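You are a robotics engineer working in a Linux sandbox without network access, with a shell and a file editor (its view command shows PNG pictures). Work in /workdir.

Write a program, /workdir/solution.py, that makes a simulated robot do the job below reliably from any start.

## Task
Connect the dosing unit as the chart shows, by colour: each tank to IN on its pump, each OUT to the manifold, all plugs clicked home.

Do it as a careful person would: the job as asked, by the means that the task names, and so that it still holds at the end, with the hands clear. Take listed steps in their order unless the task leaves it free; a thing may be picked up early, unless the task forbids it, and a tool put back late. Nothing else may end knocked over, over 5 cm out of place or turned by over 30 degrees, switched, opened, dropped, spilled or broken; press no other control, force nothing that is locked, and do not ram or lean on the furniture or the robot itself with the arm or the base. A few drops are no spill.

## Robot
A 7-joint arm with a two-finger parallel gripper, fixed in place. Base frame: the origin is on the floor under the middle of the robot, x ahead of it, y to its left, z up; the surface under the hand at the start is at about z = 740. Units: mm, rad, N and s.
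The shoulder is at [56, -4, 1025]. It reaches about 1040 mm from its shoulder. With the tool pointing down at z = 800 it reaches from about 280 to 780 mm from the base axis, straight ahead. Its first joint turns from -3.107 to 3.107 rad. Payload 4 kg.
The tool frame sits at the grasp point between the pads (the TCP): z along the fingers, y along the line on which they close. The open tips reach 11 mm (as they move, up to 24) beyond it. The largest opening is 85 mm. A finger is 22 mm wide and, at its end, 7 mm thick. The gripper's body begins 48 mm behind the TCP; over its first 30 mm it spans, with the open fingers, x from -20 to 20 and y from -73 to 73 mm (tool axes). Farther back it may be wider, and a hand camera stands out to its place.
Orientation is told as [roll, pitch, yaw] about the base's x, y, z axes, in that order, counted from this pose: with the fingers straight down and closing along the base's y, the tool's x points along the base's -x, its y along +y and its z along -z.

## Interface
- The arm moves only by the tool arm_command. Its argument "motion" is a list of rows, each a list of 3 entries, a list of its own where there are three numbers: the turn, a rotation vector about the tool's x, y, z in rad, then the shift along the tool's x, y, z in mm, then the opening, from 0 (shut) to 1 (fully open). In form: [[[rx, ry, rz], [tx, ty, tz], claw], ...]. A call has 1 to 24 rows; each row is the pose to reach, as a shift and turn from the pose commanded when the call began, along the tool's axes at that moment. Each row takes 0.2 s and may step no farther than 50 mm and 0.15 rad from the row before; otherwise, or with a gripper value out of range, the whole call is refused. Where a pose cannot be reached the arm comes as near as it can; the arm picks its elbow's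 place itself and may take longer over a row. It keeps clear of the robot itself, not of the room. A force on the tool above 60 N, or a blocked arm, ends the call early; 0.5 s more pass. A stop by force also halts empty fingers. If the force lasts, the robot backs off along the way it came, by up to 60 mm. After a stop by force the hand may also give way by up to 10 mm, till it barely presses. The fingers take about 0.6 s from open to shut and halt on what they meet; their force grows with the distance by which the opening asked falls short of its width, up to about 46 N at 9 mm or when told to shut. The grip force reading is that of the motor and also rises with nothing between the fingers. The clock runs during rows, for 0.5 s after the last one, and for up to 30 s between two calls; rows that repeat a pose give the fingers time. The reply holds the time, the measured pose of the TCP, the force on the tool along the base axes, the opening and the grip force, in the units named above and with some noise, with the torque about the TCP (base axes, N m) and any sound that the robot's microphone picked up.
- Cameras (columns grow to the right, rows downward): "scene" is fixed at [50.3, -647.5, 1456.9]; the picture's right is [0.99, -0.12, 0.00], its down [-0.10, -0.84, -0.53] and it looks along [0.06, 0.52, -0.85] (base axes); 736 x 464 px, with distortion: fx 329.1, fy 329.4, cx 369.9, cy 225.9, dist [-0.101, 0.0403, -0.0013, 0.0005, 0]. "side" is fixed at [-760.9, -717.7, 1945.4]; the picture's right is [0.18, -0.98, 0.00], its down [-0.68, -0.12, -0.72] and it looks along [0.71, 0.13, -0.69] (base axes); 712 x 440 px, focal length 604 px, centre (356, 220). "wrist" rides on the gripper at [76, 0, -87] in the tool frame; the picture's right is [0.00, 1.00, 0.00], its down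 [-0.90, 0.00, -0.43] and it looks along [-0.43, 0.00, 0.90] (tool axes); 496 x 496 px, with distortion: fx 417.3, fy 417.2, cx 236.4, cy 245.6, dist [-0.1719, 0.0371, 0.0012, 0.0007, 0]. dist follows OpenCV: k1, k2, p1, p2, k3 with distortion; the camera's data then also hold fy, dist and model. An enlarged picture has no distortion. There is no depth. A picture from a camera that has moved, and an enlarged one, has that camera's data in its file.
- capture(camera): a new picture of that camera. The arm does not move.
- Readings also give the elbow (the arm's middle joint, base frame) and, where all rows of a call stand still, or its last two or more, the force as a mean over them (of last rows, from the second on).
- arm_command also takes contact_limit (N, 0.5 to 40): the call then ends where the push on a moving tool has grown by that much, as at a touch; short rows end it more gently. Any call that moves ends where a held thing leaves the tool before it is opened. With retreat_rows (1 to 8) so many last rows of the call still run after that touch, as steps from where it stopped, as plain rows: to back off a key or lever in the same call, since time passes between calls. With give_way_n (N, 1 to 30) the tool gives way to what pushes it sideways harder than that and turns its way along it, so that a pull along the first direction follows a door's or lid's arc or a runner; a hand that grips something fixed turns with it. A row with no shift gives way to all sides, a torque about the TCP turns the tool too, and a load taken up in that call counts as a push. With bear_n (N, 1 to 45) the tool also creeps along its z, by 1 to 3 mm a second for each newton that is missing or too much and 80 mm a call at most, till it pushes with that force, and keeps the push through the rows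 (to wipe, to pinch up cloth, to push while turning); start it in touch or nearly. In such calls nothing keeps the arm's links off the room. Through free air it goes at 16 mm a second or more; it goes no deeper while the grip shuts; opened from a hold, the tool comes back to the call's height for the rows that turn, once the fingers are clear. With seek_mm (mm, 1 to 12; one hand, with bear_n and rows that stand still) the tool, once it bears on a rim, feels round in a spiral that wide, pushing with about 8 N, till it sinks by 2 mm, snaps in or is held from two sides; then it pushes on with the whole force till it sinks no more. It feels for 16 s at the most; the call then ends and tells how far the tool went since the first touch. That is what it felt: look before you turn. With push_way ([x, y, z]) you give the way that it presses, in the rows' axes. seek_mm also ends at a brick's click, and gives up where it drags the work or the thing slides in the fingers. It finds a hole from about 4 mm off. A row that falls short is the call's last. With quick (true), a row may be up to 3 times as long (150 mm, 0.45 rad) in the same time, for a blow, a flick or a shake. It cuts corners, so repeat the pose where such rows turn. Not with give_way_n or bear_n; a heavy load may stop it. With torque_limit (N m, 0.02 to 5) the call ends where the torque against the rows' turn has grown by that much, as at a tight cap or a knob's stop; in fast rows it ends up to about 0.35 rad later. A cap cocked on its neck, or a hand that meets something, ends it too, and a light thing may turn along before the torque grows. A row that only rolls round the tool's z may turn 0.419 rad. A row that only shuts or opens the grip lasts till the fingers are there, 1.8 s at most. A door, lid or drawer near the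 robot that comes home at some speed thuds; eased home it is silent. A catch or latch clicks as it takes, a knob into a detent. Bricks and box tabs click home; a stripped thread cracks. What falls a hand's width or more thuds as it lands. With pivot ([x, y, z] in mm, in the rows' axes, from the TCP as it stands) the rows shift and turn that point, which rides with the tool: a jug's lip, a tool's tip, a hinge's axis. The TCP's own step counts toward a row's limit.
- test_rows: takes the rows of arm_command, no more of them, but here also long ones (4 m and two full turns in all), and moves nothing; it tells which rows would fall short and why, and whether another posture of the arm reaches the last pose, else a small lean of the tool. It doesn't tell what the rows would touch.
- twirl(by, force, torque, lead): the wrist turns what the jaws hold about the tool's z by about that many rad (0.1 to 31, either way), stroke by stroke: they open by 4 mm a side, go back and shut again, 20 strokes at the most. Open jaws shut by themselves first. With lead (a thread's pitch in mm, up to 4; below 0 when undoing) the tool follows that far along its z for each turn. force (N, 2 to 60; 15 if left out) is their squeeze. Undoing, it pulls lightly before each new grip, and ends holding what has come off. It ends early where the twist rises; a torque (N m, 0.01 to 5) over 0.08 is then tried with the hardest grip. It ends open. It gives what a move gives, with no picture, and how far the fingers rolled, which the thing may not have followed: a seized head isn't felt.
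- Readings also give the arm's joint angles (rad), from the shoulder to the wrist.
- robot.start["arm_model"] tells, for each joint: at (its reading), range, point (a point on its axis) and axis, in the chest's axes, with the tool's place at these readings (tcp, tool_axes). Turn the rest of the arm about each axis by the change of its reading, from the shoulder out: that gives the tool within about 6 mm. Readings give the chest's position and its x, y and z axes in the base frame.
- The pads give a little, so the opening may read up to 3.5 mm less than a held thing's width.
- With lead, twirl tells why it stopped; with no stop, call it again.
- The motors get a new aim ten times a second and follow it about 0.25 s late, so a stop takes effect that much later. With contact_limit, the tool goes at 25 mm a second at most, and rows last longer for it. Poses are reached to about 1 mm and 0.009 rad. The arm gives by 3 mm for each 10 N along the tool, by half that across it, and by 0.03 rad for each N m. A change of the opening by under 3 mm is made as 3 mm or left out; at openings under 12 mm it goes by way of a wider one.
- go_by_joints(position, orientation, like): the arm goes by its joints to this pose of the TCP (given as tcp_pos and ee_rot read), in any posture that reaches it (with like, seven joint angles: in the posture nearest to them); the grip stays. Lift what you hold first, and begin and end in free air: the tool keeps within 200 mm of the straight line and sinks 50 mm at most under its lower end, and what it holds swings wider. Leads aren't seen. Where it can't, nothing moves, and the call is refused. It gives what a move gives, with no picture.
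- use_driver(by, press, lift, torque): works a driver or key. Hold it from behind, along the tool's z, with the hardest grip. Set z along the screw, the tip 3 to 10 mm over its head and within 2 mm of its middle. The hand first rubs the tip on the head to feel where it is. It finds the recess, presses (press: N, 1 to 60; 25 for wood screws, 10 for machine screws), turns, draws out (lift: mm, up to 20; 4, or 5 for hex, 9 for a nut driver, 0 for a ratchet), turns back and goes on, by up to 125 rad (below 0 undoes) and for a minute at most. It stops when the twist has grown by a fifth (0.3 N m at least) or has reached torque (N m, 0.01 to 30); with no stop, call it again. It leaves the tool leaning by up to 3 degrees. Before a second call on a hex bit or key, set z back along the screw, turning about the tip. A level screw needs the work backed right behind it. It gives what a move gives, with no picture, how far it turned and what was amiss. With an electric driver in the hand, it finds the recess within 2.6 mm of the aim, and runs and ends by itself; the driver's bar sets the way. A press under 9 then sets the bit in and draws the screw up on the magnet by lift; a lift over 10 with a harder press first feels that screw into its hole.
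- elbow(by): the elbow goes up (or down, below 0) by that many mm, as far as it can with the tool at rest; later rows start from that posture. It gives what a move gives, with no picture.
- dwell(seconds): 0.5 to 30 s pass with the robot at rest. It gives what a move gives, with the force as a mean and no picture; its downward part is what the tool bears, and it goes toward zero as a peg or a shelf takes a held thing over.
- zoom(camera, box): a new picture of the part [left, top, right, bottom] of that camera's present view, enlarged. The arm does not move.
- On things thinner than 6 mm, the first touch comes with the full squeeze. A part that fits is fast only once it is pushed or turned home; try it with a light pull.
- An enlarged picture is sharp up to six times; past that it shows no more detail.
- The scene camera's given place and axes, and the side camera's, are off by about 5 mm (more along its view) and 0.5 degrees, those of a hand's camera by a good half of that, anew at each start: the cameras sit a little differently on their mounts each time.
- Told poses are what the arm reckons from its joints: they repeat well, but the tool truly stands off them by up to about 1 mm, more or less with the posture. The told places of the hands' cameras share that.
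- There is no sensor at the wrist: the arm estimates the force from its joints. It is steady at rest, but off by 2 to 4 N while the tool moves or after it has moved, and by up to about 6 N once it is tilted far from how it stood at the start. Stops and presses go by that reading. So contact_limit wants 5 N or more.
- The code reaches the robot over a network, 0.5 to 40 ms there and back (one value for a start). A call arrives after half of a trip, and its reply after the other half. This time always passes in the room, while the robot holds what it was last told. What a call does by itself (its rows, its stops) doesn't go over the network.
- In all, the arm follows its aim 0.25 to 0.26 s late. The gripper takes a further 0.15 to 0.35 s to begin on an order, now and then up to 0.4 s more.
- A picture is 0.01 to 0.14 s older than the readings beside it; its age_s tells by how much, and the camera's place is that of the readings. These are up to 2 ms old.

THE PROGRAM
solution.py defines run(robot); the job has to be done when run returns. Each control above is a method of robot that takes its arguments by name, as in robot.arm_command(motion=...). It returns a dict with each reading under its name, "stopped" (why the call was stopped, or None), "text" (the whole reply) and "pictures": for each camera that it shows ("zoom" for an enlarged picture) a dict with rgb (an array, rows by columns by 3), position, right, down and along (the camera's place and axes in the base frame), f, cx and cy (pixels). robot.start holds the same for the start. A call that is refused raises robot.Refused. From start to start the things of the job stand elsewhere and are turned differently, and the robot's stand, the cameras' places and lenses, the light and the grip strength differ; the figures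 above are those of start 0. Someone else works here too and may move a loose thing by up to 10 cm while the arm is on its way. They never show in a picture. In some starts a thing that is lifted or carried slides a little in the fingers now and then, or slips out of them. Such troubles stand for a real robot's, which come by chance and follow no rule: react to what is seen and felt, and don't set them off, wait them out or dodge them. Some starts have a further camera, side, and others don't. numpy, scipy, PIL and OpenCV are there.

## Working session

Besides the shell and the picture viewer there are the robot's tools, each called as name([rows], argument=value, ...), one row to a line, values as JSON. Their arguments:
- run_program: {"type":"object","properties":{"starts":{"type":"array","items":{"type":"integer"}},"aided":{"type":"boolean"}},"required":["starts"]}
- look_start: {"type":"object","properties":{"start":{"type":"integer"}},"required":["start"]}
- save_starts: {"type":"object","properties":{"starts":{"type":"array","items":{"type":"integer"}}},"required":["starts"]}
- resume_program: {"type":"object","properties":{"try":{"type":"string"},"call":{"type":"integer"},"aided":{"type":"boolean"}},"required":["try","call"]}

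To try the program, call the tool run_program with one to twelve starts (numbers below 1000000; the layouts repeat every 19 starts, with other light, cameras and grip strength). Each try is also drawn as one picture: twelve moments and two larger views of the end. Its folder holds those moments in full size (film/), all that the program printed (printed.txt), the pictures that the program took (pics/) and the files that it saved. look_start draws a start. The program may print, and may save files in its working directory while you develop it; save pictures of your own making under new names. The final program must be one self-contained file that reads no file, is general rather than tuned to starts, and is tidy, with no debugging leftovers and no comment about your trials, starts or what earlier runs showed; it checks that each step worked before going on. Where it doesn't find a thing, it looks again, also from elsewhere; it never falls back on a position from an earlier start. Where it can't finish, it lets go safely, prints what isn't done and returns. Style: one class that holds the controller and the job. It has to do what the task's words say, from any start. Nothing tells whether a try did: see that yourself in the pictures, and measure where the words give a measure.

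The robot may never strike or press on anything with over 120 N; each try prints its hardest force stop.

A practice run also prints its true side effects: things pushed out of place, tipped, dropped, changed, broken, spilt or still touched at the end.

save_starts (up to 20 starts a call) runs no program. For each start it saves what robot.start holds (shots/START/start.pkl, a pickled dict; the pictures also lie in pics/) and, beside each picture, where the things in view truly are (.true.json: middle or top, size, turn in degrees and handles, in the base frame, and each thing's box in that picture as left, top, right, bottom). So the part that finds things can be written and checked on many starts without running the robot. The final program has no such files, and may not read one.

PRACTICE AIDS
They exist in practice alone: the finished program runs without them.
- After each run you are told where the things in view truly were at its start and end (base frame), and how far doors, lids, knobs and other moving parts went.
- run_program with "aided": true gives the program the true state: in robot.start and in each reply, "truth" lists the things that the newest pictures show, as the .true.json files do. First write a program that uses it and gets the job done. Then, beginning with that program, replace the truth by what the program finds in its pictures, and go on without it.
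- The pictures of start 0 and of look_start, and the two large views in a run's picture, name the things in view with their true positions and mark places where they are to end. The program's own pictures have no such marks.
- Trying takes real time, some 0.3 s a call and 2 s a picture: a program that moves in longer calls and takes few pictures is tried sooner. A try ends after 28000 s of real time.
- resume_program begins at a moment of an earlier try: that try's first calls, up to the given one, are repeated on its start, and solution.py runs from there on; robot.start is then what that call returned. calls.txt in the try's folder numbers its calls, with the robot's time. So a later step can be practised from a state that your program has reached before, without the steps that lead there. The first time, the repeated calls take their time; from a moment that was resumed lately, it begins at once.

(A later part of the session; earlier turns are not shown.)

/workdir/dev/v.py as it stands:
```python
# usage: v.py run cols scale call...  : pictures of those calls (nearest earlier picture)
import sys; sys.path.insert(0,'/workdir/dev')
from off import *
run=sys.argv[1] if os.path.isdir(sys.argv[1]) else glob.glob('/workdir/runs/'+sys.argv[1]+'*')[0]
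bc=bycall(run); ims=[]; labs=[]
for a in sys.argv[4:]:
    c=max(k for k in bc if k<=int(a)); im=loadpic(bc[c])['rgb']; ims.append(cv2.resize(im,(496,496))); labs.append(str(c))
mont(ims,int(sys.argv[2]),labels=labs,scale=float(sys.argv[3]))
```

```bash
cd /workdir && cat src/f_lay.py src/g_job.py src/z_run.py
```

```text
    # ------------------------------------------------------------------ moving hoses on the bench

    @staticmethod
    def outline(plug):
        """Points along a plug, its hose, and the loose plug at its other end."""
        ends = [end for end in (plug, plug.mate) if isinstance(end, Plug)]
        return np.vstack([end.centre + np.outer(np.arange(-24, 29, 4), end.axis) for end in ends] + [plug.hose])

    @staticmethod
    def laid_out(link, centres, yaws):
        """Points along resting hoses for a link, whose inner plugs have these places and headings."""
        return centres[..., None, :] + np.einsum("...ij,kj->...ki", turn(2, yaws), resting_hose(
            np.arange(-50, HOSE_LENGTH + 51, 15), link.side)[0])

    def free_room(self, plug, link, pictures):
        """A map of the distance to the nearest other hose, or to the ground under an earlier link."""
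        points = self.map_points()
        taken, nearest = np.zeros(MAP_SHAPE, np.uint8), np.full(MAP_SHAPE, np.inf)
        for picture in pictures:
            away = np.linalg.norm((points - self.camera(picture)[0])[..., :2], axis=-1)
            better = self.shows(picture, points) & (away < nearest)
            nearest[better] = away[better]
            taken[better] = sample(picture["any"], self.project(picture, points[better])) > 0.45
        for cell in self.map_cells(self.outline(plug)):
            cv2.circle(taken, np.round(cell).astype(int).tolist(), int(12 / MAP_CELL), 0, -1)
        taken[self.under_arcs(points, link)] = 1
        return cv2.distanceTransform(1 - taken, cv2.DIST_L2, 5) * MAP_CELL

    def under_arcs(self, points, before=None):
        """Whether the points lie between the unit and a hose that is connected, or that will be
        before the given link is."""
        along, out, _ = np.moveaxis(self.to_unit(points), -1, 0)
        inside = np.zeros(along.shape, bool)
        for i, link in enumerate(self.links):
            if link.ends_in == 2 or before in self.links[i + 1:]:
                a, b = self.to_unit(np.array([link.inner.place, link.outer.place]))[:, 0]
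                bulge = 0.42 * np.sqrt(max(HOSE_LENGTH ** 2 - (b - a) ** 2, 1.0))
                inside |= np.hypot((2 * along - a - b) / (b - a), np.maximum(0, out - 38) / bulge) < 1
        return inside

    def on_table(self, points):
        """How far inside the bench's edges, and the unit's face, the points lie."""
        along, out, _ = np.moveaxis(self.to_unit(points), -1, 0)
        return np.minimum(self.middle + BENCH_BEYOND - np.abs(along - self.middle),
                          np.minimum(out, BENCH_DEPTH - out))

    def out_of_lane(self, points, link):
        """How far the farthest of the points (last but one axis) lies outside a link's lane."""
        along, out, _ = np.moveaxis(self.to_unit(points), -1, 0)
        along = link.side * (along - self.middle)
        across = along + np.tan(LANE_SLANT) * (out - 105)
        return np.max([link.lane[0] - across, across - link.lane[1], 10 - along, 0 * along], axis=(0, -1))

    def cramped(self, centres, yaws):
        """A cost for plugs that lie where the leaning hand comes near the limits of its reach."""
        wrists = centres + (self.lengths[2] + 24) * heading(yaws + np.pi, np.pi / 2 - LEAN)
        span = np.linalg.norm(wrists - self.shoulder, axis=-1)
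        return (np.maximum(0, 300 - span) + np.maximum(0, span + 70 - self.lengths[:2].sum())) / 15

    def reluctance(self, points):
        """A cost for points near which something has been tried in vain."""
        return sum(0.8 * (np.linalg.norm((points - place)[..., :2], axis=-1) < 14) for place in self.setbacks)

    def pose_grid(self, alongs, outs, turns):
        """All combinations of places on the bench and headings, as points and yaws."""
        along, out, yaw = (grid.ravel() for grid in np.meshgrid(alongs, outs, self.facing + np.radians(turns)))
        return (np.column_stack([along, out, np.full(len(out), BARREL_RADIUS)]) @ self.unit_axes.T
                + np.append(self.origin, self.bench)), yaw

    def best_spots(self, socket, centres, yaws, cost):
        """The few best of these plug poses that differ and from which the socket can be reached."""
        cost = cost + self.cramped(centres, yaws) + self.reluctance(centres)
        spots = []
        for i in np.argsort(cost)[:300]:
            spot = Plug(socket.colour, centres[i], heading(yaws[i]), -cost[i])
            if (all(np.linalg.norm(spot.centre - s.centre) > 25 or abs(spot.yaw - s.yaw) > 0.3 for s in spots)
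                    and self.route(spot, socket)):
                spots.append(spot)
                if len(spots) == 5:
                    break
        return spots

    def berth_spots(self, link, room):
        """Poses for the inner plug of a link's hose, with room for the whole hose in its berth."""
        along, out, _ = self.to_unit(link.berth.centre)
        centres, yaws = self.pose_grid(along + np.arange(-60, 61, 10), out + np.arange(-30, 31, 10),
                                       -link.side * np.arange(5, 56, 10))
        shapes = self.laid_out(link, centres, yaws)
        gaps = sample(room, self.map_cells(shapes))
        reach = np.abs(self.to_unit(shapes)[..., 0] - self.middle).max(1)
        cost = (np.maximum(0, 36 - gaps.min(1)) / 10 + (gaps < 10).sum(1) / 4
                + np.maximum(0, 35 - self.on_table(shapes).min(1)) / 5
                + np.maximum(0, reach + 100 - self.middle - BENCH_BEYOND) / 10 + self.out_of_lane(shapes, link) / 15
                + np.linalg.norm(centres - link.berth.centre, axis=1) / 60 + np.abs(wrap(yaws - link.berth.yaw)))
        return self.best_spots(link.inner, centres, yaws, cost)

    def loose_end_spots(self, plug, socket, room):
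        """Poses for a plug whose hose is plugged in at the other end. The hose springs back toward
        its resting shape, so they lie near that end."""
        anchor = self.to_unit(plug.mate.place)[0]
        side = np.sign(self.to_unit(socket.place)[0] - anchor)
        centres, yaws = self.pose_grid(anchor + side * np.arange(60, 301, 10), np.arange(60, 271, 10),
                                       -side * np.arange(-15, 91, 15))
        line = centres[:, None] + heading(yaws)[:, None] * [[-30], [-12], [0], [20]]
        gaps = (sample(room, self.map_cells(line)) + [12, 0, 4, 14]).min(1)
        rest = self.from_unit(anchor + side * HOSE_WIDTH, 50, BARREL_RADIUS)
        stretch = np.linalg.norm(centres - rest, axis=1)
        cost = (np.maximum(0, 50 - gaps) / 12 + np.maximum(0, 27 - gaps) / 2 + np.maximum(0, stretch - 130) / 25
                + np.linalg.norm(centres - plug.centre, axis=1) / 200
                + (wrap(self.facing - yaws) * side - stretch / 200) ** 2)
        return self.best_spots(socket, centres, yaws, cost)

    def spare_grips(self, holds, colour, others, picture):
        """Grips at the holds (drawback, point, heading, width) as (cost, hold, grip), the best first."""
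        grips = []
        for hold in holds:
            drawback, point, yaw, width = hold
            if self.on_table(point) < 12 or sample(picture["tint"][colour], self.project(picture, point[None])) < 0.4:
                continue
            for facing in (yaw, yaw + np.pi):
                for lean in (0.0, 0.35, -0.35):
                    grip = self.grip_at(point, facing, lean, width)
                    if (self.hand_fits(grip.place, grip.axes, grip.opening)
                            and np.isfinite(self.postures(grip.place, grip.axes)[1]).any()):
                        crowding = min(self.crowding(grip, picture, others), 60)
                        grips.append((drawback + abs(lean) + 0.1 * abs(wrap(facing - self.facing))
                                      + 1.5 * self.under_arcs(point) + self.reluctance(point)
                                      + crowding / (24 if width > BARREL_RADIUS else 12), hold, grip))
        return sorted(grips, key=lambda option: option[0])[:25]

    @staticmethod
    def hose_hold(hose, index, drawback):
        """A hold on a traced hose, heading toward the plug that the trace began at."""
        way = hose[index - 2] - hose[index + 2]
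        return drawback, hose[index], np.arctan2(way[1], way[0]), 2 * HOSE_RADIUS

    def drags(self, plug, spots, others, picture):
        """Ways to move the second plug of a link to one of the spots, holding its barrel or its hose, as
        (cost, point, grip, poses). From under another hose it is first drawn out backward."""
        hose = self.track(self.trace(picture, plug, 40))
        crossing = self.crossed_at(plug, picture, 30)
        holds = [(0.0, plug.centre + shift * plug.axis, plug.yaw, 2 * BARREL_RADIUS) for shift in (-9, -3, 3, 9)]
        holds += [self.hose_hold(hose, i, 0.6 + i / 7) for i in range(3, len(hose) - 2)]
        for cost, (_, point, yaw, _), grip in self.spare_grips(holds, plug.colour, others, picture):
            behind = np.linalg.norm(point - plug.centre - (BARREL_HALF + NIPPLE_LENGTH) * plug.axis)
            trapped = behind < crossing + 10
            freed = grip.place + 3 * UP - (0 if trapped or not crossing else crossing + 15) * heading(yaw)
            for spot in spots:
                swivel = turn(2, wrap(spot.yaw - plug.yaw))
                drop, axes = spot.centre + swivel @ (grip.place - plug.centre), swivel @ grip.axes
                if cdist([freed, drop], [self.seated_plug(plug.mate).tail]).max() < HOSE_LENGTH - behind:
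                    yield (cost - spot.score + 4 * trapped, point, grip,
                           [(freed, grip.axes), (freed + 45 * UP, grip.axes), (drop + 45 * UP, axes), (drop, axes)])

    def lifts(self, plug, link, spots, others, picture):
        """Ways to lift a loose hose by its middle, so that both plugs hang, and to lay it down with
        this plug on one of the spots; as (cost, point, grip, poses). The hand comes down on an arc
        round the plugs, which keeps the hose stretched."""
        hose, middle = plug.hose, len(plug.hose) // 2
        holds = [self.hose_hold(hose, i, abs(i - middle) / 5) for i in range(3, len(hose) - 3)]
        ahead = (plug.centre + plug.mate.centre) / 2 - hose[middle]
        buried = self.under_arcs(self.outline(plug)).any()
        for cost, (_, point, yaw, _), grip in self.spare_grips(holds, plug.colour, others, picture):
            offset = (np.linalg.norm(hose - point, axis=1).argmin() - middle) * TRACE_STEP
            (resting,), (resting_yaw,) = resting_hose(HOSE_LENGTH / 2 + np.clip([offset], -70, 70), link.side)
            hang = HANGING_LENGTH + abs(offset)
            first = grip.place + (20 * UP - 70 * unit(ahead) if buried else 0.1 * ahead + 0.35 * hang * UP)
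            top = grip.place + (0.0 if buried else 0.6) * ahead + (hang + 60) * UP
            for spot in spots:
                swivel = turn(2, wrap(spot.yaw + resting_yaw - yaw))
                drop = (spot.centre + turn(2, spot.yaw) @ resting) * [1, 1, 0] + swivel @ (grip.place - point * [1, 1, 0])
                way = [drop + reach * HANGING_LENGTH * spot.axis + height * hang * UP
                       for reach, height in ((1.04, 1.25), (0.98, 0.98), (0.55, 0.84), (0.17, 0.5))]
                yield (cost - spot.score, point, grip,
                       [(first, grip.axes), self.stretched(top, grip.axes),
                        *(self.stretched(place, swivel @ grip.axes) for place in way), (drop, swivel @ grip.axes)])

    def shift(self, options):
        """Carries out the best feasible one of the ways to move a hose. One that is laid out lengthwise
        is slid to and fro at the end, which lets it take its resting shape."""
        for _, point, grip, poses in sorted(options, key=lambda option: option[0])[:80]:
            drop, axes = poses[-1]
            poses = [(grip.place + APPROACH_HEIGHT * UP, grip.axes), *poses[:-1], (drop + 15 * UP, axes)]
            found = self.hand_fits(drop, axes, grip.opening) and self.plan(poses, pull=0.05)
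            if found and all(self.hand_fits(*pose, grip.opening) for pose, _ in found[2]):
                break
        else:
            raise Trouble("found no way to move a hose")
        self.setbacks.append(point)
        self.set_opening(grip.opening)
        self.travel(*poses[0], found[1][0])
        self.slide(grip.place + 50 * UP, grip.axes)
        self.take_hold(grip, 8.0)
        raised = (self.aim[0][2] - grip.place[2]) * UP
        for place, facing in poses[1:3]:
            self.pull(place + raised, facing)
        self.carry(poses[3:4])
        self.settle(2.0)
        self.carry(poses[4:])
        stroke = 22 * unit((poses[-2][0] - drop) * [1, 1, 0])
        for share in (-1, 1, -1, 1, 0) if stroke.any() else ():
            self.slide(poses[-1][0] + share * stroke, step=12)
        self.slide(drop + raised, step=2, contact_limit=7)
        self.let_go(grip.opening)
        self.lift_clear()

    # ------------------------------------------------------------------ the job

    def plan_links(self):
        """Orders the links from the middle of the unit outward and gives each hose a lane on the
        bench, beyond those before it. So no plug comes to lie under a connected hose."""
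        def offset(socket):
            return self.to_unit(socket.place)[0] - self.middle

        pairs = [(s, s.partner) for s in self.sockets if s.role in ("IN", "OUT")]
        for inner, outer in sorted(pairs, key=lambda pair: abs(offset(pair[0]) + offset(pair[1]))):
            side = np.sign(offset(outer))
            rank = sum(link.side == side for link in self.links)
            begin = FIRST_LANE + rank * LANE_WIDTH
            place = self.from_unit(self.middle + side * (begin + 20), 105 if rank else 80, BARREL_RADIUS)
            lane = (begin if rank else -np.inf, begin + LANE_WIDTH if rank < len(COLOURS) - 1 else np.inf)
            self.links.append(Link(inner, outer, side, lane,
                                   Plug(inner.colour, place, heading(self.facing - side * LANE_SLANT))))

    @staticmethod
    def inner_end(plug, link):
        """The plug of a loose hose from which it bends toward the link's side."""
        legs = np.diff(plug.hose[15:-15], axis=0)
        return plug if link.side * wrap(np.diff(np.arctan2(legs[:, 1], legs[:, 0]))).sum() > 0 else plug.mate

    def is_berthed(self, plug, link):
        """Whether a loose hose lies ready for a link; the more often it was tried, the less exactly."""
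        outline = self.outline(plug)
        return (plug.colour == link.inner.colour and self.out_of_lane(outline, link) < 25 + 20 * link.moves
                and self.on_table(outline).min() > -70
                and (link.moves > 2 or not self.under_arcs(outline, link).any()))

    def next_move(self, hoses, links):
        """The first move, as (hose, link), of the best way to get the hoses into their lanes; None if
        they are there. It avoids lifting a hose from under another or laying it on one, if need be
        by parking one in the wrong lane. A hose is given by one of its plugs."""
        def burden(lower, upper):
            points = lower.covered[cdist(lower.covered, self.outline(upper)).min(1) < 8]
            return (np.linalg.norm(points - lower.hose[len(lower.hose) // 2], axis=1) < 80).any() * 4 + points.any() * 0.6

        homes = [next((k for k, link in enumerate(links) if self.is_berthed(hose, link)), -1) for hose in hoses]
        homes = [-1 if home in homes[:i] else home for i, home in enumerate(homes)]
        burdens = [[0 if upper is lower else burden(lower, upper) for upper in hoses] for lower in hoses]
        blocks = [[5 * (home < 0 and cdist(self.outline(hose), self.laid_out(link, link.berth.centre, link.berth.yaw)).min() < 25)
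                   for hose, home in zip(hoses, homes)] for link in links]
        wanted = sum(min(sum(hose.colour == c for hose in hoses), sum(link.inner.colour == c for link in links))
                     for c in range(len(COLOURS)))
        queue, done = [(0.0, (-1,) * len(hoses), ())], set()
        while queue:
            cost, moved, first = heapq.heappop(queue)
            if moved in done:
                continue
            done.add(moved)
            lanes = [home if lane < 0 else lane for lane, home in zip(moved, homes)]
            if sum(lane >= 0 and links[lane].inner.colour == hose.colour for hose, lane in zip(hoses, lanes)) == wanted:
                return (hoses[first[0]], links[first[1]]) if first else None
            for i, hose in enumerate(hoses):
                lying = [j for j, lane in enumerate(moved) if lane < 0 and j != i]
                effort = 1 + (sum(burdens[i][j] for j in lying) + 2 * self.reluctance(hose.hose.mean(0))
                              if moved[i] < 0 else 0)
                for k in set(range(len(links))) - set(lanes):
                    step = effort + sum(blocks[k][j] for j in lying) + np.linalg.norm(hose.centre - links[k].berth.centre) / 5000
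                    heapq.heappush(queue, (cost + step, (*moved[:i], k, *moved[i + 1:]), first or (i, k)))
        return None

    def berth(self, plug, link, plugs, pictures):
        """Lays a loose hose into a link's lane."""
        plug = self.inner_end(plug, link)
        link.moves += plug.colour == link.inner.colour
        self.setbacks.append(plug.hose.mean(0))
        self.expected.append(link.berth.centre)
        spots = self.berth_spots(link, self.free_room(plug, link, pictures))
        on_table = plug.hose[self.on_table(plug.hose) > 0]
        picture = self.look_down(on_table[cdist(on_table, plug.hose[[len(plug.hose) // 2]]).argmin()], 360)
        self.shift(self.lifts(plug, link, spots, [p for p in plugs if p not in (plug, plug.mate)], picture))

    def can_take(self, plug, socket, others, picture, leeway=8):
        """The route by which a plug can be put in from where it lies, or None."""
        if (self.crowding(self.plug_grip(plug), picture, others) <= leeway and self.reluctance(plug.centre) < 1.5
                and plug.score > 0 and self.crossed_at(plug, picture) < 25):
            return self.route(plug, socket, self.crossed_at(plug, picture) > 0)
        return None

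    def begin_link(self):
        """With no hose half connected: moves a hose to its lane or, once all lie there, puts in
        the first plug of the next link."""
        waiting = [link for link in self.links if link.ends_in == 0]
        plugs, pictures = self.survey(lambda seen: sum(p.hose is not None for p in seen) >= 2 * len(waiting))
        hoses = [plug for i, plug in enumerate(plugs) if isinstance(plug.mate, Plug) and plug.mate not in plugs[:i]]
        move = self.next_move(hoses, waiting)
        if move:
            return self.berth(*move, plugs, pictures)
        ready = [(hose, link) for link in waiting for hose in hoses if self.is_berthed(hose, link)]
        if not ready:
            raise Trouble("found no plug to go on with")
        hose, link = ready[0]
        plug, others, picture = self.inspect(self.inner_end(hose, link))
        route = self.can_take(plug, link.inner, others, picture, 8 + 10 * link.moves)
        if route:
            return self.connect(plug, link.inner, picture, route)
        self.berth(hose, link, plugs, pictures)

    def finish_link(self, link):
        """Puts in the second plug of a link, or first moves it to where it can be taken."""
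        filled = link.inner if link.inner.filled else link.outer
        socket = filled.partner
        plugs, pictures = self.survey(lambda seen: any(plug.mate is filled for plug in seen),
                                      0.6 * socket.place + 0.4 * filled.place)
        plug = next((plug for plug in plugs if plug.mate is filled), None)
        if plug is None:
            raise Trouble(f"lost sight of the hose from {filled}")
        plug, others, picture = self.inspect(plug)
        route = self.can_take(plug, socket, others, picture, 8 + 20 * link.drags)
        if route:
            return self.connect(plug, socket, picture, route)
        link.drags += 1
        spots = self.loose_end_spots(plug, socket, self.free_room(plug, link, pictures + [picture]))
        self.shift(self.drags(plug, spots, others, picture))

    def advance(self):
        """Takes one step of the job; tells whether there was one left."""
        if any("pop" in sound for sound in self.sounds):
            self.sounds.clear()
            self.doubtful += [socket for socket in self.sockets if socket.filled]
        begun = [link for link in self.links if link.ends_in == 1]
        if self.doubtful:
            self.check_socket()
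        elif begun:
            self.checked = False
            self.finish_link(begun[0])
        elif any(link.ends_in == 0 for link in self.links):
            self.checked = False
            self.begin_link()
        elif not self.checked:
            self.doubtful, self.checked = list(self.sockets), True
        else:
            return False
        return True

    def run(self):
        try:
            self.calibrate(self.find_sockets())
        except Trouble as trouble:
            print(f"Nothing is connected: {trouble}.")
            return
        self.plan_links()
        failures = 0
        for _ in range(MOST_STEPS):
            try:
                if not self.advance():
                    break
                failures = 0
            except Trouble as trouble:
                print(f"Trying again: {trouble}.")
                failures += 1
                with suppress(Trouble):
                    self.put_down()
                if failures == MOST_FAILURES:
                    break
        with suppress(Trouble):
            self.look_down(self.from_unit(self.middle, 150, 0), 500)
        missing = [str(socket) for socket in self.sockets if not socket.home]
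        print(f"Not clicked home: {', '.join(missing)}." if missing else "All twelve plugs are home.")


def run(robot):
    DosingJob(robot).run()
```

```bash
cd /workdir && cat dev/t10.py dev/off.py dev/z_dbg.py dev/xp.sh dev/l.sh dev/log.sh dev/ed.py; ls runs | tail -30; nproc
```

```text
# offline: re-run survey analysis + lane plan on logged surveys
import sys,time; sys.path.insert(0,'/workdir/dev')
from off import *
for pre in sys.argv[2:]:
    run=glob.glob('/workdir/runs/'+pre+'*')[0]; bc=bycall(run)
    sv=[(int(m[1]),int(m[2])) for m in re.finditer(r'#(\d+) survey (\d+)p',open(run+'/log.txt').read())]
    for n,k in sv[:int(sys.argv[1])]:
        job,_=load(run,n); job.setbacks=[]; job.state=dict(job.state); job.state['joint angles']=job.last_joints
        ps=iter([job.develop(loadpic(bc[c])) for c in [c for c in bc if c<=n][-k:]])
        def ld(*a):
            try: return next(ps)
            except StopIteration: raise S.Trouble('x')
        job.look_down=ld; t=time.time()
        plugs,pictures=job.survey(lambda seen: False)
        hoses=[p for i,p in enumerate(plugs) if isinstance(p.mate,S.Plug) and p.mate not in plugs[:i]]; t1=time.time()
        m=job.next_move(hoses,[l for l in job.links if l.ends_in==0])
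        f=lambda p:'%s%d/%d%s%s'%('ybg'[p.colour],job.to_unit(p.centre)[0],job.to_unit(p.mate.centre)[0],'?'*(p.mate.score==0),'*'*(len(p.covered)>0))
        print(pre[-2:],n,*[f(p) for p in sorted(hoses,key=lambda p:job.to_unit(p.centre)[0])],'->',m and (f(m[0]),str(m[1].inner)),'%.0f+%.1fs'%(t1-t,time.time()-t1))
import sys,json,glob,pickle,os,re; sys.path.insert(0,'/workdir/dev'); sys.path.insert(0,'/workdir')
import numpy as np, cv2
from show import mont
import types
S=types.ModuleType('S'); sys.modules['S']=S
exec(compile(''.join(open(f).read() for f in sorted(glob.glob('/workdir/src/*.py'))),'solution.py','exec'),S.__dict__)
np.set_printoptions(precision=2, suppress=True, linewidth=170)
class Fake:
    def __init__(s,start): s.start=start
def loadpic(f):
    d=json.load(open(f[:-4]+'.json')); d={k:(np.array(v) if isinstance(v,list) else v) for k,v in d.items()}
    d['rgb']=cv2.imread(f)[...,::-1].copy(); d['name']=os.path.basename(f); return d
def pics(run,kind=''):
    fs=[f for f in glob.glob(run+'/pics/*.png') if ('wrist' in f or 'zoom' in f) and '/000_' not in f and kind in f]
    return sorted(fs,key=lambda f:int(os.path.basename(f).split('_')[0]))
def load(run,call=0):
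    """job as saved at the last dump at or before call (first dump if none)"""
    n=int(re.search(r'start(\d+)',run).group(1))
    st=pickle.load(open(f'/workdir/shots/{n%19}/start.pkl','rb'))
    st['pictures']['wrist']=loadpic(run+'/pics/000_wrist.png')
    job=S.DosingJob(Fake(st))
    ds=sorted(glob.glob(run+'/job*.pkl')); ok=[f for f in ds if f.endswith('job.pkl') or int(f[-8:-4])<=call] or ds[:1]
    if ok:
        d=pickle.load(open(ok[-1],'rb')); socks=d.pop('sockets'); job.__dict__.update(d)
        job.sockets=[S.Socket(**s) if isinstance(s,dict) else S.Socket(*s) for s in socks]; job.links=[]
        for i,s in enumerate(job.sockets): s.partner=job.sockets[i^1]
        job.plan_links()
    return job,pics(run)
def bycall(run):
    """call number -> picture file"""
    cs=[int(l.split()[0]) for l in open(run+'/calls.txt') if l.split()[-1] in('capture','zoom')]
    return dict(zip(cs,pics(run)))
def toolpose(job,p):
    A=np.column_stack([job.camera_axes[k] for k in('right','down','along')])
    return A
def truth(run):
    n=int(re.search(r'start(\d+)',run).group(1))
    return json.load(open(f'/workdir/shots/{n%19}/pics/000_side.true.json'))['things']


# ---- DEV HARNESS
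import pickle as _pk, time as _tm
import builtins as _bi
_logf = open('log.txt', 'w')
def print(*a, **k):
    _bi.print(*a, file=_logf, flush=True)
np.set_printoptions(precision=1, suppress=True, linewidth=200)
def _d(job, v):
    if isinstance(v, Plug):
        m = v.mate
        return '%s%s/%d°%s' % (COLOURS[v.colour][0], job.to_unit(v.centre).round().astype(int).tolist(), np.degrees(wrap(v.yaw - job.facing)),
            '' if m is None else ('>S' if isinstance(m, Socket) else '>%d' % job.to_unit(m.centre)[0])) + ' s%.2f' % v.score
    if isinstance(v, Socket): return str(v)
    if isinstance(v, Link): return 'link ' + str(v.inner)
    if isinstance(v, list) and v and isinstance(v[0], Plug) and v[0].score <= 0: return 'to ' + _d(job, v[0])
    if isinstance(v, Grip): return 'grip%s w%d lean%d' % (job.to_unit(v.place).round().astype(int).tolist(), v.width, np.degrees(np.arcsin(-v.axes[2, 0])))
    if isinstance(v, float): return '%.2f' % v
    return None
class _Rob:
    def __init__(s, r): s.r = r; s.start = r.start; s.Refused = r.Refused; s.n = 0; s.t = 0; s.last = r.start
    def __getattr__(s, k):
        f = getattr(s.r, k)
        def g(**kw):
            try: rep = f(**kw)
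            except s.Refused as e:
                print('   #%d REFUSED %s %s from %s %s to %s %s' % (s.n, k, str(e)[:60], s.last['tcp_pos'], s.last['joint angles'], np.round(kw.get('position', 0)), [round(x, 2) for x in kw.get('like', [])])); raise
            s.n += 1; s.t = rep.get('clock', s.t)
            if 'tcp_pos' in rep: s.last = rep
            st = rep.get('stopped')
            if rep.get('heard') not in (None, '', 'snap') or (st and 'contact_limit' not in kw and 'seek_mm' not in kw): print('   #%d %s heard=%s stopped=%s F=%s' % (s.n, k, rep.get('heard'), st and st[:70], rep.get('force')))
            return rep
        return g
def _wrap(name, post=None, pre=True):
    f = getattr(DosingJob, name)
    def g(job, *a, **k):
        if pre: print('#%d t%.0f %s %s' % (job.robot.n + 1, job.robot.t, name, ' '.join(x for x in (_d(job, v) for v in a) if x)))
        r = f(job, *a, **k)
        if post: post(job, a, r)
        return r
    setattr(DosingJob, name, g)
def _state(job):
    d = {k: v for k, v in job.__dict__.items() if not callable(v) and k not in ('robot', 'sockets', 'state', 'doubtful', 'links')}
    d['last_joints'] = job.joints()
    d['sockets'] = [(s.colour, s.role, s.place, s.filled) for s in job.sockets]
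    return d
def _save(job, *_): _pk.dump(_state(job), open('job_%04d.pkl' % job.robot.n, 'wb'))
def _sv(job, a, r):
    print('    #%d survey %dp: %s' % (job.robot.n, len(r[1]), ' '.join('%s%d/%d%s' % (COLOURS[p.colour][0], *job.to_unit(p.centre)[:2], ('?' if p.score == 0 else '') + ('S' if isinstance(p.mate, Socket) else '*' if p.covered is not None and len(p.covered) else '')) for p in sorted(r[0], key=lambda p: job.to_unit(p.centre)[0])))); _save(job)
def _mh(job, a, r):
    job._held = r; c0, a0 = a[0]; c, ax = r; top = np.cross(a0, [0, 1, 0]); d = c - c0
    print('    #%d held d(along,top,side)=%.1f %.1f %.1f pitch %.1f yaw %.1f w=%.1f' % (job.robot.n, d @ a0, d @ top, d[1], np.degrees(ax @ top), np.degrees(ax[1]), job.state['grip_width']))
_f_push, _f_drive = DosingJob.push, DosingJob.drive
def _push(job, nose, home):
    job._push = nose, home, np.array(job.state['force']), []
    try: return _f_push(job, nose, home)
    finally: print('    #%d push: %s' % (job.robot.n, ' | '.join(job._push[3])))
def _drive(job, poses):
    try: _f_drive(job, poses)
    finally:
        nose, home, z, rec = job._push; p, R = job.pose(); d = (p + R @ nose - home[0] - home[1] @ nose) @ job.unit_axes; f = (job.state['force'] - z) @ job.unit_axes
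        rec.append('%.1f F%.0f%s' % (d[1], f[1], ' ' + job.state['heard'] if job.state.get('heard') else ''))
DosingJob.push, DosingJob.drive = _push, _drive
_wrap('calibrate', lambda j, a, r: (print('    err', j.camera_error * [1, 1, 1, 1000, 1000, 1000], 'bench %.1f dist %.0f facing %.0f' % (j.bench, j.origin @ j.inward[:2], np.degrees(j.facing))), _save(j)))
_wrap('survey', _sv, False); _wrap('connect'); _wrap('berth'); _wrap('berth_spots', lambda j, a, r: print('    to', *[_d(j, s) for s in r[:1]]), False)
_wrap('loose_end_spots', lambda j, a, r: print('    spots', *[_d(j, s) for s in r[:2]]))
_wrap('can_take', lambda j, a, r: r or print('    cannot take: crowd %.0f crossed %.0f route %s' % (j.crowding(j.plug_grip(a[0]), a[3], a[2]), j.crossed_at(a[0], a[3]), bool(j.route(a[0], a[1])))), False)
_wrap('press_home'); _wrap('put_down')
_wrap('take_hold', lambda j, a, r: print('    #%d %s dz %.1f width %.1f' % (j.robot.n, _d(j, a[0]), j.pose()[0][2] - a[0].place[2], j.state['grip_width'])), False)
_wrap('fit_plug', lambda j, a, r: len(a[1]) > 1 and print('    #%d 2view %s moved %s pitch %.0f' % (j.robot.n, _d(j, r), j.to_unit(r.centre) - j.to_unit(a[0].centre), np.degrees(r.axis[2]))), False)
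_wrap('measure_held', _mh, False);
_wrap('seat_gap', lambda j, a, r: print('    #%d gap %s %s' % (j.robot.n, a[0], r if r is None else round(r, 1))), False)
def run(robot):
    job = DosingJob(_Rob(robot))
    try:
        job.run()
    except SystemExit: pass
    finally:
        for p in (print, _bi.print): p('END t%.0f cpu %.0f filled %d home %d' % (job.robot.t, _tm.process_time(), sum(s.filled for s in job.sockets), sum(s.home for s in job.sockets)))
# usage: dev/xp.sh RUN CALL experiment.py  -> solution.py for resume_program
cd /workdir; sh dev/build.sh dbg >/dev/null
python3 - "$1" "$2" >> solution.py <<'P'
import sys,glob,base64
run,call=sys.argv[1],int(sys.argv[2])
ds=sorted(glob.glob('/workdir/runs/'+run+'/job_*.pkl')); ok=[f for f in ds if int(f[-8:-4])<=call] or ds[:1]
print("import base64 as _b64\n_STATE=%r\n_CALL=%d"%(base64.b64encode(open(ok[-1],'rb').read()),call))
print('''def resumed(robot, opening):
    job = DosingJob.__new__(DosingJob); d = _pk.loads(_b64.b64decode(_STATE)); socks = d.pop('sockets')
    job.__dict__.update(d); job.robot = _Rob(robot); job.robot.n = _CALL; job.state = robot.start; job.doubtful = []
    job.sockets = [Socket(*s) for s in socks]
    for i, s in enumerate(job.sockets): s.partner = job.sockets[i ^ 1]
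    job.links = []; job.plan_links(); job.__dict__.setdefault('expected', []); job.checked = False
    for s in job.sockets: s.home = s.filled
    if 'tcp_pos' not in job.state or job.state['tcp_pos'] is None: job.state = job.robot.dwell(seconds=0.5)
    job.aim = job.pose(); job.opening = float(opening)
    return job''')
P
cat "$3" >> solution.py; python3 -m py_compile solution.py
# usage: dev/l.sh RUN  : condensed log
grep -vE ' (2view|held|push:|gap) | grip\[|    err' /workdir/runs/$1*/log.txt | cut -c1-${2:-190}
# usage: dev/log.sh runprefix : one-line summary per run
for d in /workdir/runs/$1*; do echo "$(basename $d): conn $(grep -c ' connect ' $d/log.txt) berth $(grep -c ' berth ' $d/log.txt) drag $(grep -c ' loose_end_spots ' $d/log.txt) presshome $(grep -c ' press_home ' $d/log.txt) trouble $(grep -c 'Trying again' $d/log.txt) pop $(grep -c 'pop' $d/log.txt) $(grep '^END' $d/log.txt) $(grep -E 'Error|Traceback' $d/log.txt | tail -1)"; done
def sub(f,a,b,n=1):
    s=open(f).read(); assert s.count(a)>=1,(f,a); open(f,'w').write(s.replace(a,b) if n==0 else s.replace(a,b,n))
def between(f,a,b,new):
    s=open(f).read(); i=s.index(a); j=s.index(b,i) if b else len(s); open(f,'w').write(s[:i]+new+s[j:])
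A,B,C,D,E_,H=['/workdir/'+f for f in('src/a_head.py','src/b_arm.py','src/c_unit.py','src/d_see.py','src/e_job.py','dev/z_dbg.py')]
F,G='/workdir/src/f_lay.py','/workdir/src/g_job.py'
012_start8
012_start9
013_start46
013_start47
013_start48
013_start49
013_start50
013_start51
013_start52
013_start53
013_start54
013_start55
013_start56
013_start57
014_start46
015_start58
015_start59
015_start60
015_start61
015_start62
015_start63
016_start64
016_start65
016_start66
016_start67
016_start68
016_start69
016_start70
016_start71
017_start64
2
```

```bash
cd /workdir && sed -i "s/'?'\*(p.mate.score==0)/'?'*int(p.mate.score==0)/" dev/t10.py && (python3 dev/t10.py 4 016_start65 016_start64 & python3 dev/t10.py 1 016_start66 016_start67 016_start68 016_start69 016_start70 016_start71; wait)
```

```text
66 50 b87/9 y100/180 y296/414* g372/281 g628/547 b701/786 -> ('g372/281', 'green OUT') 8+0.1s
67 47 b71/-18 y156/239 y325/411 g370/458* g588/498 b636/726 -> ('y156/239', 'green IN') 9+0.0s
68 72 b69/-18 y140/220 g372/288 g482/549 y584/516* b818/730 -> ('g482/549', 'green OUT') 14+0.1s
69 50 b71/-14* y139/221 g205/291 y424/529 g650/581* b833/745 -> ('y424/529', 'yellow IN') 13+0.0s
70 51 b58/-27 y145/349 y453/221 g461/341* g557/626 b793/869 -> ('g557/626', 'green OUT') 13+0.2s
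71 52 b33/-54 y307/230 y315/390 g347/258* g561/650 b751/835 -> ('b33/-54', 'blue IN') 12+0.0s
65 50 b50/-27 g281/194 y328/239* y404/476* g649/549* b728/812 -> ('b50/-27', 'blue IN') 7+0.1s
65 99 y-204/-625? b50/-28 g194/281 y404/477* g650/549* b729/813 -> ('b50/-28', 'blue IN') 19+0.0s
65 146 y-202/-282? b50/-27 g194/281 y592/601 g649/572* b728/813 -> ('b50/-27', 'blue IN') 23+0.1s
65 192 y-202/-568? b51/-27 g195/282? y415/437 g651/572* b728/813 -> ('b51/-27', 'blue IN') 18+0.1s
64 53 b104/166* y233/142* g380/470* y429/513 g557/643 b729/815 -> ('y233/142*', 'yellow IN') 12+0.1s
64 92 y-220/-174 b103/170 g380/470* y429/513 g557/643 b729/815 -> ('b103/170', 'blue IN') 11+0.0s
64 129 y-221/-174 b-34/53 g380/470* y429/512 g557/643 b729/815 -> ('g557/643', 'green IN') 10+0.0s
64 171 y-220/-174 b-34/53 g260/178 y514/470 g557/643 b729/815 -> ('g557/643', 'green OUT') 14+0.0s
```

```bash
cd /workdir && sh dev/l.sh 016_start69 170
```

```text
#10 t10 calibrate 
    #50 survey 5p: b-14/90* b71/62* y139/141 g205/89 y221/172 g291/68 y424/136 y529/155 g581/87* g650/144* b745/29 b833/49
#51 t94 berth y[221, 173, 8]/-21°>139 s0.86 link yellow IN to y[-97, 105, 8]/24° s-0.16
    #89 survey 5p: y-231/194 y-144/125 b-14/91 b71/63 g204/91 g291/68 y424/137 y530/155 g581/87* g650/144* b745/30 b833/50
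#90 t196 berth g[291, 69, 8]/17°>204 s0.80 link green IN to g[213, 70, 8]/35° s-0.25
    #129 survey 5p: y-231/194 y-144/125 b-14/90 b71/63 g146/111 g246/62 y424/136 y530/154 g581/87* g651/144* b745/29 b834/49
#130 t300 berth b[746, 30, 8]/-12°>834 s0.78 link blue OUT to b[723, 105, 8]/-24° s-1.16
    #166 survey 5p: y-231/194 y-145/125 b-14/90 b70/63 g146/112 g247/62 y424/136 y530/155 g581/87* g651/144* b699/107 b801/146
#167 t392 berth g[581, 87, 8]/-39°>651 s0.79 link green OUT to g[873, 105, 8]/-24° s-1.16
    #205 survey 5p: y-231/194 y-145/125 b-15/90 b71/62 g146/111 g247/62 y453/158 y579/86 b699/107* b801/146* g862/102 g978/166
#206 t499 berth y[453, 159, 8]/44°>579 s0.89 link yellow OUT to y[513, 80, 8]/-35° s-0.01
    #242 survey 5p: y-231/194 y-144/125 b-14/90 b71/63 g147/112 g247/62 y531/92 y600/154 b699/107 b801/147 g862/102 g978/166
#246 t627 connect g[247, 61, 8]/24°>147 s0.96 green IN
    #286 survey 1p: g292/127S
#290 t703 connect g[293, 128, 8]/45°>S s0.96 green tank
    #337 survey 5p: y-231/194 y-144/125 b-14/90 b70/63 y531/92 y600/154 b699/107 b801/146 g862/101 g978/166
#341 t816 connect y[532, 93, 8]/-43°>600 s0.97 yellow OUT
    #380 survey 1p: y534/145S b699/107?
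#384 t892 connect y[534, 146, 8]/-61°>S s0.96 yellow manifold
   #400 REFUSED go_by_joints it found no way there; nothing moved from [496.5, -277.3, 841.9] [-1.052, 0.627, -0.583, 2.128, -1.15, -0.23, -1.716] to [ 509. -294.  841.] 
    #434 survey 4p: y-231/194 y-144/125 b-14/90 b70/62 b699/107 b801/146 g862/102 g978/166
#438 t989 connect b[70, 62, 8]/18°>-14 s0.98 blue IN
    #474 survey 1p: b208/98S
#478 t1051 connect b[209, 100, 8]/39°>S s0.68 blue tank
Trying again: a move fell short: None.
#494 t1088 put_down 
   #499 go_by_joints heard=None stopped=the arm was blocked; the commanded pose is now the measured one F=[0.5, -8.9, -12.4]
   #500 go_by_joints heard=None stopped=the arm was blocked; the commanded pose is now the measured one F=[0.6, -11.8, -13.0]
   #501 go_by_joints heard=None stopped=the arm was blocked; the commanded pose is now the measured one F=[7.2, -5.9, -16.1]
   #502 go_by_joints heard=None stopped=the arm was blocked; the commanded pose is now the measured one F=[3.4, -11.1, -11.8]
   #503 go_by_joints heard=None stopped=the arm was blocked; the commanded pose is now the measured one F=[9.5, -13.5, -13.8]
   #504 go_by_joints heard=None stopped=the arm was blocked; the commanded pose is now the measured one F=[3.5, -10.8, -11.6]
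   #505 go_by_joints heard=None stopped=the arm was blocked; the commanded pose is now the measured one F=[3.4, 1.4, -14.6]
   #506 go_by_joints heard=None stopped=the arm was blocked; the commanded pose is now the measured one F=[17.0, 11.1, -28.6]
   #507 go_by_joints heard=None stopped=the force on the tool passed its limit at 63 N (the readings are from  F=[8.4, 3.9, -19.8]
   #508 go_by_joints heard=None stopped=the force on the tool passed its limit at 63 N (the readings are from  F=[9.4, 3.9, -21.0]
   #509 go_by_joints heard=None stopped=the force on the tool passed its limit at 64 N (the readings are from  F=[8.8, 2.6, -20.4]
   #510 go_by_joints heard=None stopped=the force on the tool passed its limit at 64 N (the readings are from  F=[8.3, 4.3, -18.9]
   #511 go_by_joints heard=None stopped=the force on the tool passed its limit at 61 N (the readings are from  F=[1.7, -14.8, -11.4]
   #512 go_by_joints heard=None stopped=the force on the tool passed its limit at 60 N (the readings are from  F=[4.4, -11.8, -11.8]
   #513 go_by_joints heard=None stopped=the force on the tool passed its limit at 64 N (the readings are from  F=[5.1, -18.1, -9.1]
   #514 go_by_joints heard=None stopped=the arm was blocked; the commanded pose is now the measured one F=[7.2, 4.9, -19.7]
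    #517 survey 1p: 
#518 t1128 loose_end blue IN
    cannot take: crowd 0 crossed 155 route True
#521 t1131 loose_end_spots b[241, 31, 8]/15°>S s0.86 blue tank
    spots b[142, 110, 8]/45° s-1.53 b[142, 100, 8]/14° s-1.62
   #533 go_by_joints heard=pop stopped=None F=[-3.2, -0.4, -2.1]
    #569 survey 1p: b253/15S g271/75S
    cannot take: crowd 0 crossed 50 route True
#573 t1212 loose_end_spots g[271, 75, 8]/-14°>S s0.75 green tank
    spots g[266, 110, 8]/45° s-0.21 g[286, 130, 8]/45° s-0.32
   #591 go_by_joints heard=thud stopped=None F=[-0.8, -1.7, 2.0]
    #593 survey 1p: b222/53S g382/55S
    cannot take: crowd 238 crossed 85 route False
#597 t1252 loose_end_spots g[382, 56, 8]/-73°>S s0.76 green tank
    spots g[296, 100, 8]/29° s-1.31 g[316, 130, 8]/45° s-1.41
    #625 survey 2p: b175/91S g287/160S
    cannot take: crowd 0 crossed 0 route False
#629 t1309 loose_end_spots g[287, 160, 8]/178°>S s0.96 green tank
    spots g[286, 100, 8]/29° s-0.30 g[276, 110, 8]/59° s-0.47
    #650 survey 1p: b175/90S g270/127S y335/39?
    cannot take: crowd 0 crossed 160 route False
#654 t1368 loose_end_spots g[270, 128, 8]/150°>S s0.96 green tank
    spots g[276, 100, 8]/29° s-0.14 g[296, 120, 8]/45° s-0.26
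    #688 survey 6p: y-231/194 y-144/125 b174/90S g256/129?
#689 t1454 loose_end green IN
Trying again: a plug is no longer where it was seen.
#692 t1461 put_down 
    #694 survey 1p: g257/129S
    cannot take: crowd 0 crossed 0 route False
#698 t1470 loose_end_spots g[258, 130, 8]/143°>S s0.95 green tank
    spots g[276, 100, 8]/29° s-0.18 g[266, 70, 8]/29° s-0.30
    #732 survey 6p: y-230/194 y-144/125 b174/90S g250/113? y330/38?
#733 t1558 loose_end green IN
    cannot take: crowd 0 crossed 160 route False
#736 t1564 loose_end_spots g[250, 114, 8]/134°>S s0.95 green tank
    spots g[226, 60, 8]/29° s-1.33 g[316, 160, 8]/45° s-1.36
    #771 survey 6p: y-231/194 y-144/125 b175/90S g277/169?
#772 t1649 loose_end green IN
    cannot take: crowd 58 crossed 0 route False
#775 t1655 loose_end_spots g[278, 170, 8]/158°>S s0.96 green tank
    spots g[236, 70, 8]/45° s-1.00 g[236, 60, 8]/14° s-1.20
    #794 survey 1p: g289/176S
    cannot take: crowd 32 crossed 0 route False
#798 t1698 loose_end_spots g[290, 177, 8]/163°>S s0.96 green tank
    spots g[316, 150, 8]/45° s-0.23 g[286, 100, 8]/29° s-0.38
    #818 survey 1p: b200/95S g292/167S
    cannot take: crowd 16 crossed 0 route False
#822 t1742 loose_end_spots g[293, 169, 8]/159°>S s0.97 green tank
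    spots g[286, 100, 8]/29° s-0.35 g[266, 80, 8]/29° s-0.47
    #841 survey 1p: b196/92S g294/177S
    cannot take: crowd 72 crossed 0 route False
#845 t1786 loose_end_spots g[295, 178, 8]/164°>S s0.96 green tank
    spots g[286, 100, 8]/29° s-0.39 g[326, 150, 8]/45° s-0.51
    #880 survey 6p: y-230/194 y-144/125 b188/103S g243/119?
#881 t1870 loose_end green IN
Trying again: a plug is no longer where it was seen.
#884 t1876 put_down 
    #901 survey 6p: y-230/194 y-144/126 b189/104S g244/120?
#902 t1923 loose_end green IN
    cannot take: crowd 108 crossed 75 route False
#905 t1930 loose_end_spots g[393, 165, 8]/-166°>S s0.00 green tank
    spots g[326, 160, 8]/45° s-1.21 g[266, 60, 8]/45° s-1.42
Trying again: a move fell short: None.
#915 t1948 put_down 
   #920 go_by_joints heard=None stopped=the force on the tool passed its limit at 69 N (the readings are from  F=[8.1, -11.3, -19.7]
   #921 go_by_joints heard=None stopped=the force on the tool passed its limit at 69 N (the readings are from  F=[9.2, -11.0, -19.4]
   #922 go_by_joints heard=None stopped=the force on the tool passed its limit at 80 N (the readings are from  F=[3.9, 3.8, 2.1]
    #937 survey 5p: y-230/194 y-144/126 b197/52S g246/83?
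#938 t2007 loose_end green IN
    cannot take: crowd 0 crossed 10 route False
#941 t2012 loose_end_spots g[247, 84, 8]/95°>S s0.96 green tank
    spots g[246, 60, 8]/29° s-2.26 g[406, 190, 8]/45° s-2.55
    #978 survey 6p: y-230/194 y-144/126 b175/71S g246/84?
#979 t2081 loose_end green IN
Trying again: a plug is no longer where it was seen.
#982 t2087 put_down 
    #999 survey 6p: y-230/194 y-144/126 b176/71S g246/84?
#1000 t2111 loose_end green IN
    cannot take: crowd 0 crossed 0 route False
#1003 t2116 loose_end_spots g[247, 85, 8]/80°>S s0.97 green tank
    spots g[236, 60, 8]/29° s-1.09 g[246, 60, 8]/0° s-1.90
   #1024 arm_command heard=thud stopped=None F=[-0.7, -0.8, -0.9]
    #1025 survey 1p: b195/98S g229/22S
    cannot take: crowd 0 crossed 0 route False
#1029 t2172 loose_end_spots g[230, 23, 8]/35°>S s0.97 green tank
    spots g[266, 60, 8]/29° s-0.26 g[276, 60, 8]/0° s-0.55
    #1048 survey 1p: b195/98S g270/60S
#1052 t2206 connect g[270, 61, 8]/30°>S s0.97 green tank
    #1088 survey 1p: b194/97S
    cannot take: crowd 40 crossed 115 route True
#1092 t2268 loose_end_spots b[195, 98, 8]/49°>S s0.98 blue tank
    spots b[152, 120, 8]/45° s-0.95 b[172, 150, 8]/59° s-1.12
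    #1111 survey 1p: b197/103S
#1115 t2310 connect b[198, 104, 8]/48°>S s0.98 blue tank
Trying again: the fingers came down on something.
#1125 t2328 put_down 
    #1128 survey 1p: b195/107S
#1132 t2346 connect b[195, 107, 8]/48°>S s0.97 blue tank
Trying again: the fingers came down on something.
#1143 t2372 put_down 
    #1149 survey 1p: b194/106S
    cannot take: crowd 32 crossed 0 route True
#1153 t2391 loose_end_spots b[195, 107, 8]/48°>S s0.98 blue tank
    spots b[152, 120, 8]/45° s-0.94 b[172, 150, 8]/59° s-1.08
    #1173 survey 1p: b161/115S
#1177 t2442 connect b[161, 116, 8]/57°>S s0.98 blue tank
    #1223 survey 3p: y-230/195 y-144/125 b698/107 b800/147 g862/102 g978/167
#1227 t2525 connect b[700, 107, 8]/-23°>800 s0.98 blue OUT
    #1260 survey 1p: b599/108S
#1264 t2584 connect b[600, 108, 8]/-43°>S s0.98 blue manifold
    #1303 survey 2p: y-231/194 y-144/125 g862/101 g978/166
#1307 t2658 connect y[-145, 125, 8]/44°>-231 s0.96 yellow IN
    #1346 survey 1p: y98/117S
#1350 t2721 connect y[99, 119, 8]/47°>S s0.97 yellow tank
   #1364 REFUSED go_by_joints it found no way there; nothing moved from [501.5, 239.5, 842.7] [0.983, 0.572, 0.62, 2.211, 1.098, -0.291, 1.871] to [512. 267. 841.] [0.67,
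    #1393 survey 2p: g862/102 g979/166
#1397 t2813 connect g[863, 102, 8]/-22°>979 s0.85 green OUT
    #1431 survey 1p: g716/126S
#1435 t2868 connect g[718, 127, 8]/-51°>S s0.95 green manifold
#1485 t2930 press_home green IN 3.00
All twelve plugs are home.
END t2993 cpu 211 filled 12 home 12
```

```bash
cd /workdir && R=runs/016_start69; sed -n '/^#478 /,/^#494 /p' $R/log.txt | cut -c1-220; sed -n '484,516p' $R/calls.txt; ls $R $R/film | head -40
```

```text
#478 t1051 connect b[209, 100, 8]/39°>S s0.68 blue tank
    #484 2view b[210, 100, 9]/39°>S s0.68 moved [0.2 0.2 0.5] pitch -3
    #489 grip[219, 111, 27] w16 lean32 dz -0.5 width 15.6
Trying again: a move fell short: None.
#494 t1088 put_down 
484 1073.3 s capture
485 1074.1 s arm_command
486 1076.2 s arm_command
487 1078.9 s arm_command
488 1079.6 s arm_command
489 1080.9 s arm_command
490 1082.3 s arm_command
491 1084.2 s go_by_joints
492 1085.8 s go_by_joints
493 1087.5 s go_by_joints
494 1088.2 s arm_command
495 1091.6 s arm_command
496 1094.6 s arm_command
497 1096.0 s arm_command
498 1097.2 s arm_command
499 1099.6 s go_by_joints
500 1102.1 s go_by_joints
501 1104.1 s go_by_joints
502 1106.4 s go_by_joints
503 1108.1 s go_by_joints
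504 1110.0 s go_by_joints
505 1111.5 s go_by_joints
506 1112.9 s go_by_joints
507 1114.2 s go_by_joints
508 1115.4 s go_by_joints
509 1116.5 s go_by_joints
510 1117.7 s go_by_joints
511 1119.4 s go_by_joints
512 1120.9 s go_by_joints
513 1122.0 s go_by_joints
514 1123.8 s go_by_joints
515 1126.2 s go_by_joints
516 1127.8 s arm_command
runs/016_start69:
calls.txt
film
film.png
job_0033.pkl
job_0050.pkl
job_0089.pkl
job_0129.pkl
job_0166.pkl
job_0205.pkl
job_0242.pkl
job_0286.pkl
job_0337.pkl
job_0380.pkl
job_0434.pkl
job_0474.pkl
job_0517.pkl
job_0569.pkl
job_0593.pkl
job_0625.pkl
job_0650.pkl
job_0688.pkl
job_0694.pkl
job_0732.pkl
job_0771.pkl
job_0794.pkl
job_0818.pkl
job_0841.pkl
job_0880.pkl
job_0901.pkl
job_0937.pkl
job_0978.pkl
job_0999.pkl
job_1025.pkl
job_1048.pkl
job_1088.pkl
job_1111.pkl
job_1128.pkl
job_1149.pkl
job_1173.pkl
```

```bash
cd /workdir && python3 dev/v.py 016_start69 3 0.9 477 483 517 520 569 593 2>&1 | tail -3; grep -nE 'capture|zoom' runs/016_start69/calls.txt | awk '$1>470 && $1<600' | head -30
```

```text
47:47 87.5 s capture
50:50 94.3 s capture
53:53 114.0 s capture
474:474 1047.8 s capture
477:477 1050.8 s capture
484:484 1073.3 s capture
517:517 1127.8 s capture
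520:520 1131.1 s capture
542:542 1179.6 s capture
543:543 1179.6 s zoom
546:546 1182.1 s capture
547:547 1182.1 s zoom
552:552 1194.9 s capture
553:553 1194.9 s zoom
556:556 1199.7 s capture
557:557 1199.7 s zoom
558:558 1199.7 s zoom
561:561 1202.5 s capture
562:562 1202.5 s zoom
565:565 1204.9 s capture
566:566 1205.0 s zoom
569:569 1209.6 s capture
572:572 1212.4 s capture
593:593 1248.4 s capture
596:596 1251.5 s capture
```

```bash
cd /workdir && python3 dev/v.py 016_start69 3 0.9 474 477 484 517 520 569 2>&1 | tail -3
```

```text
(no output)
```

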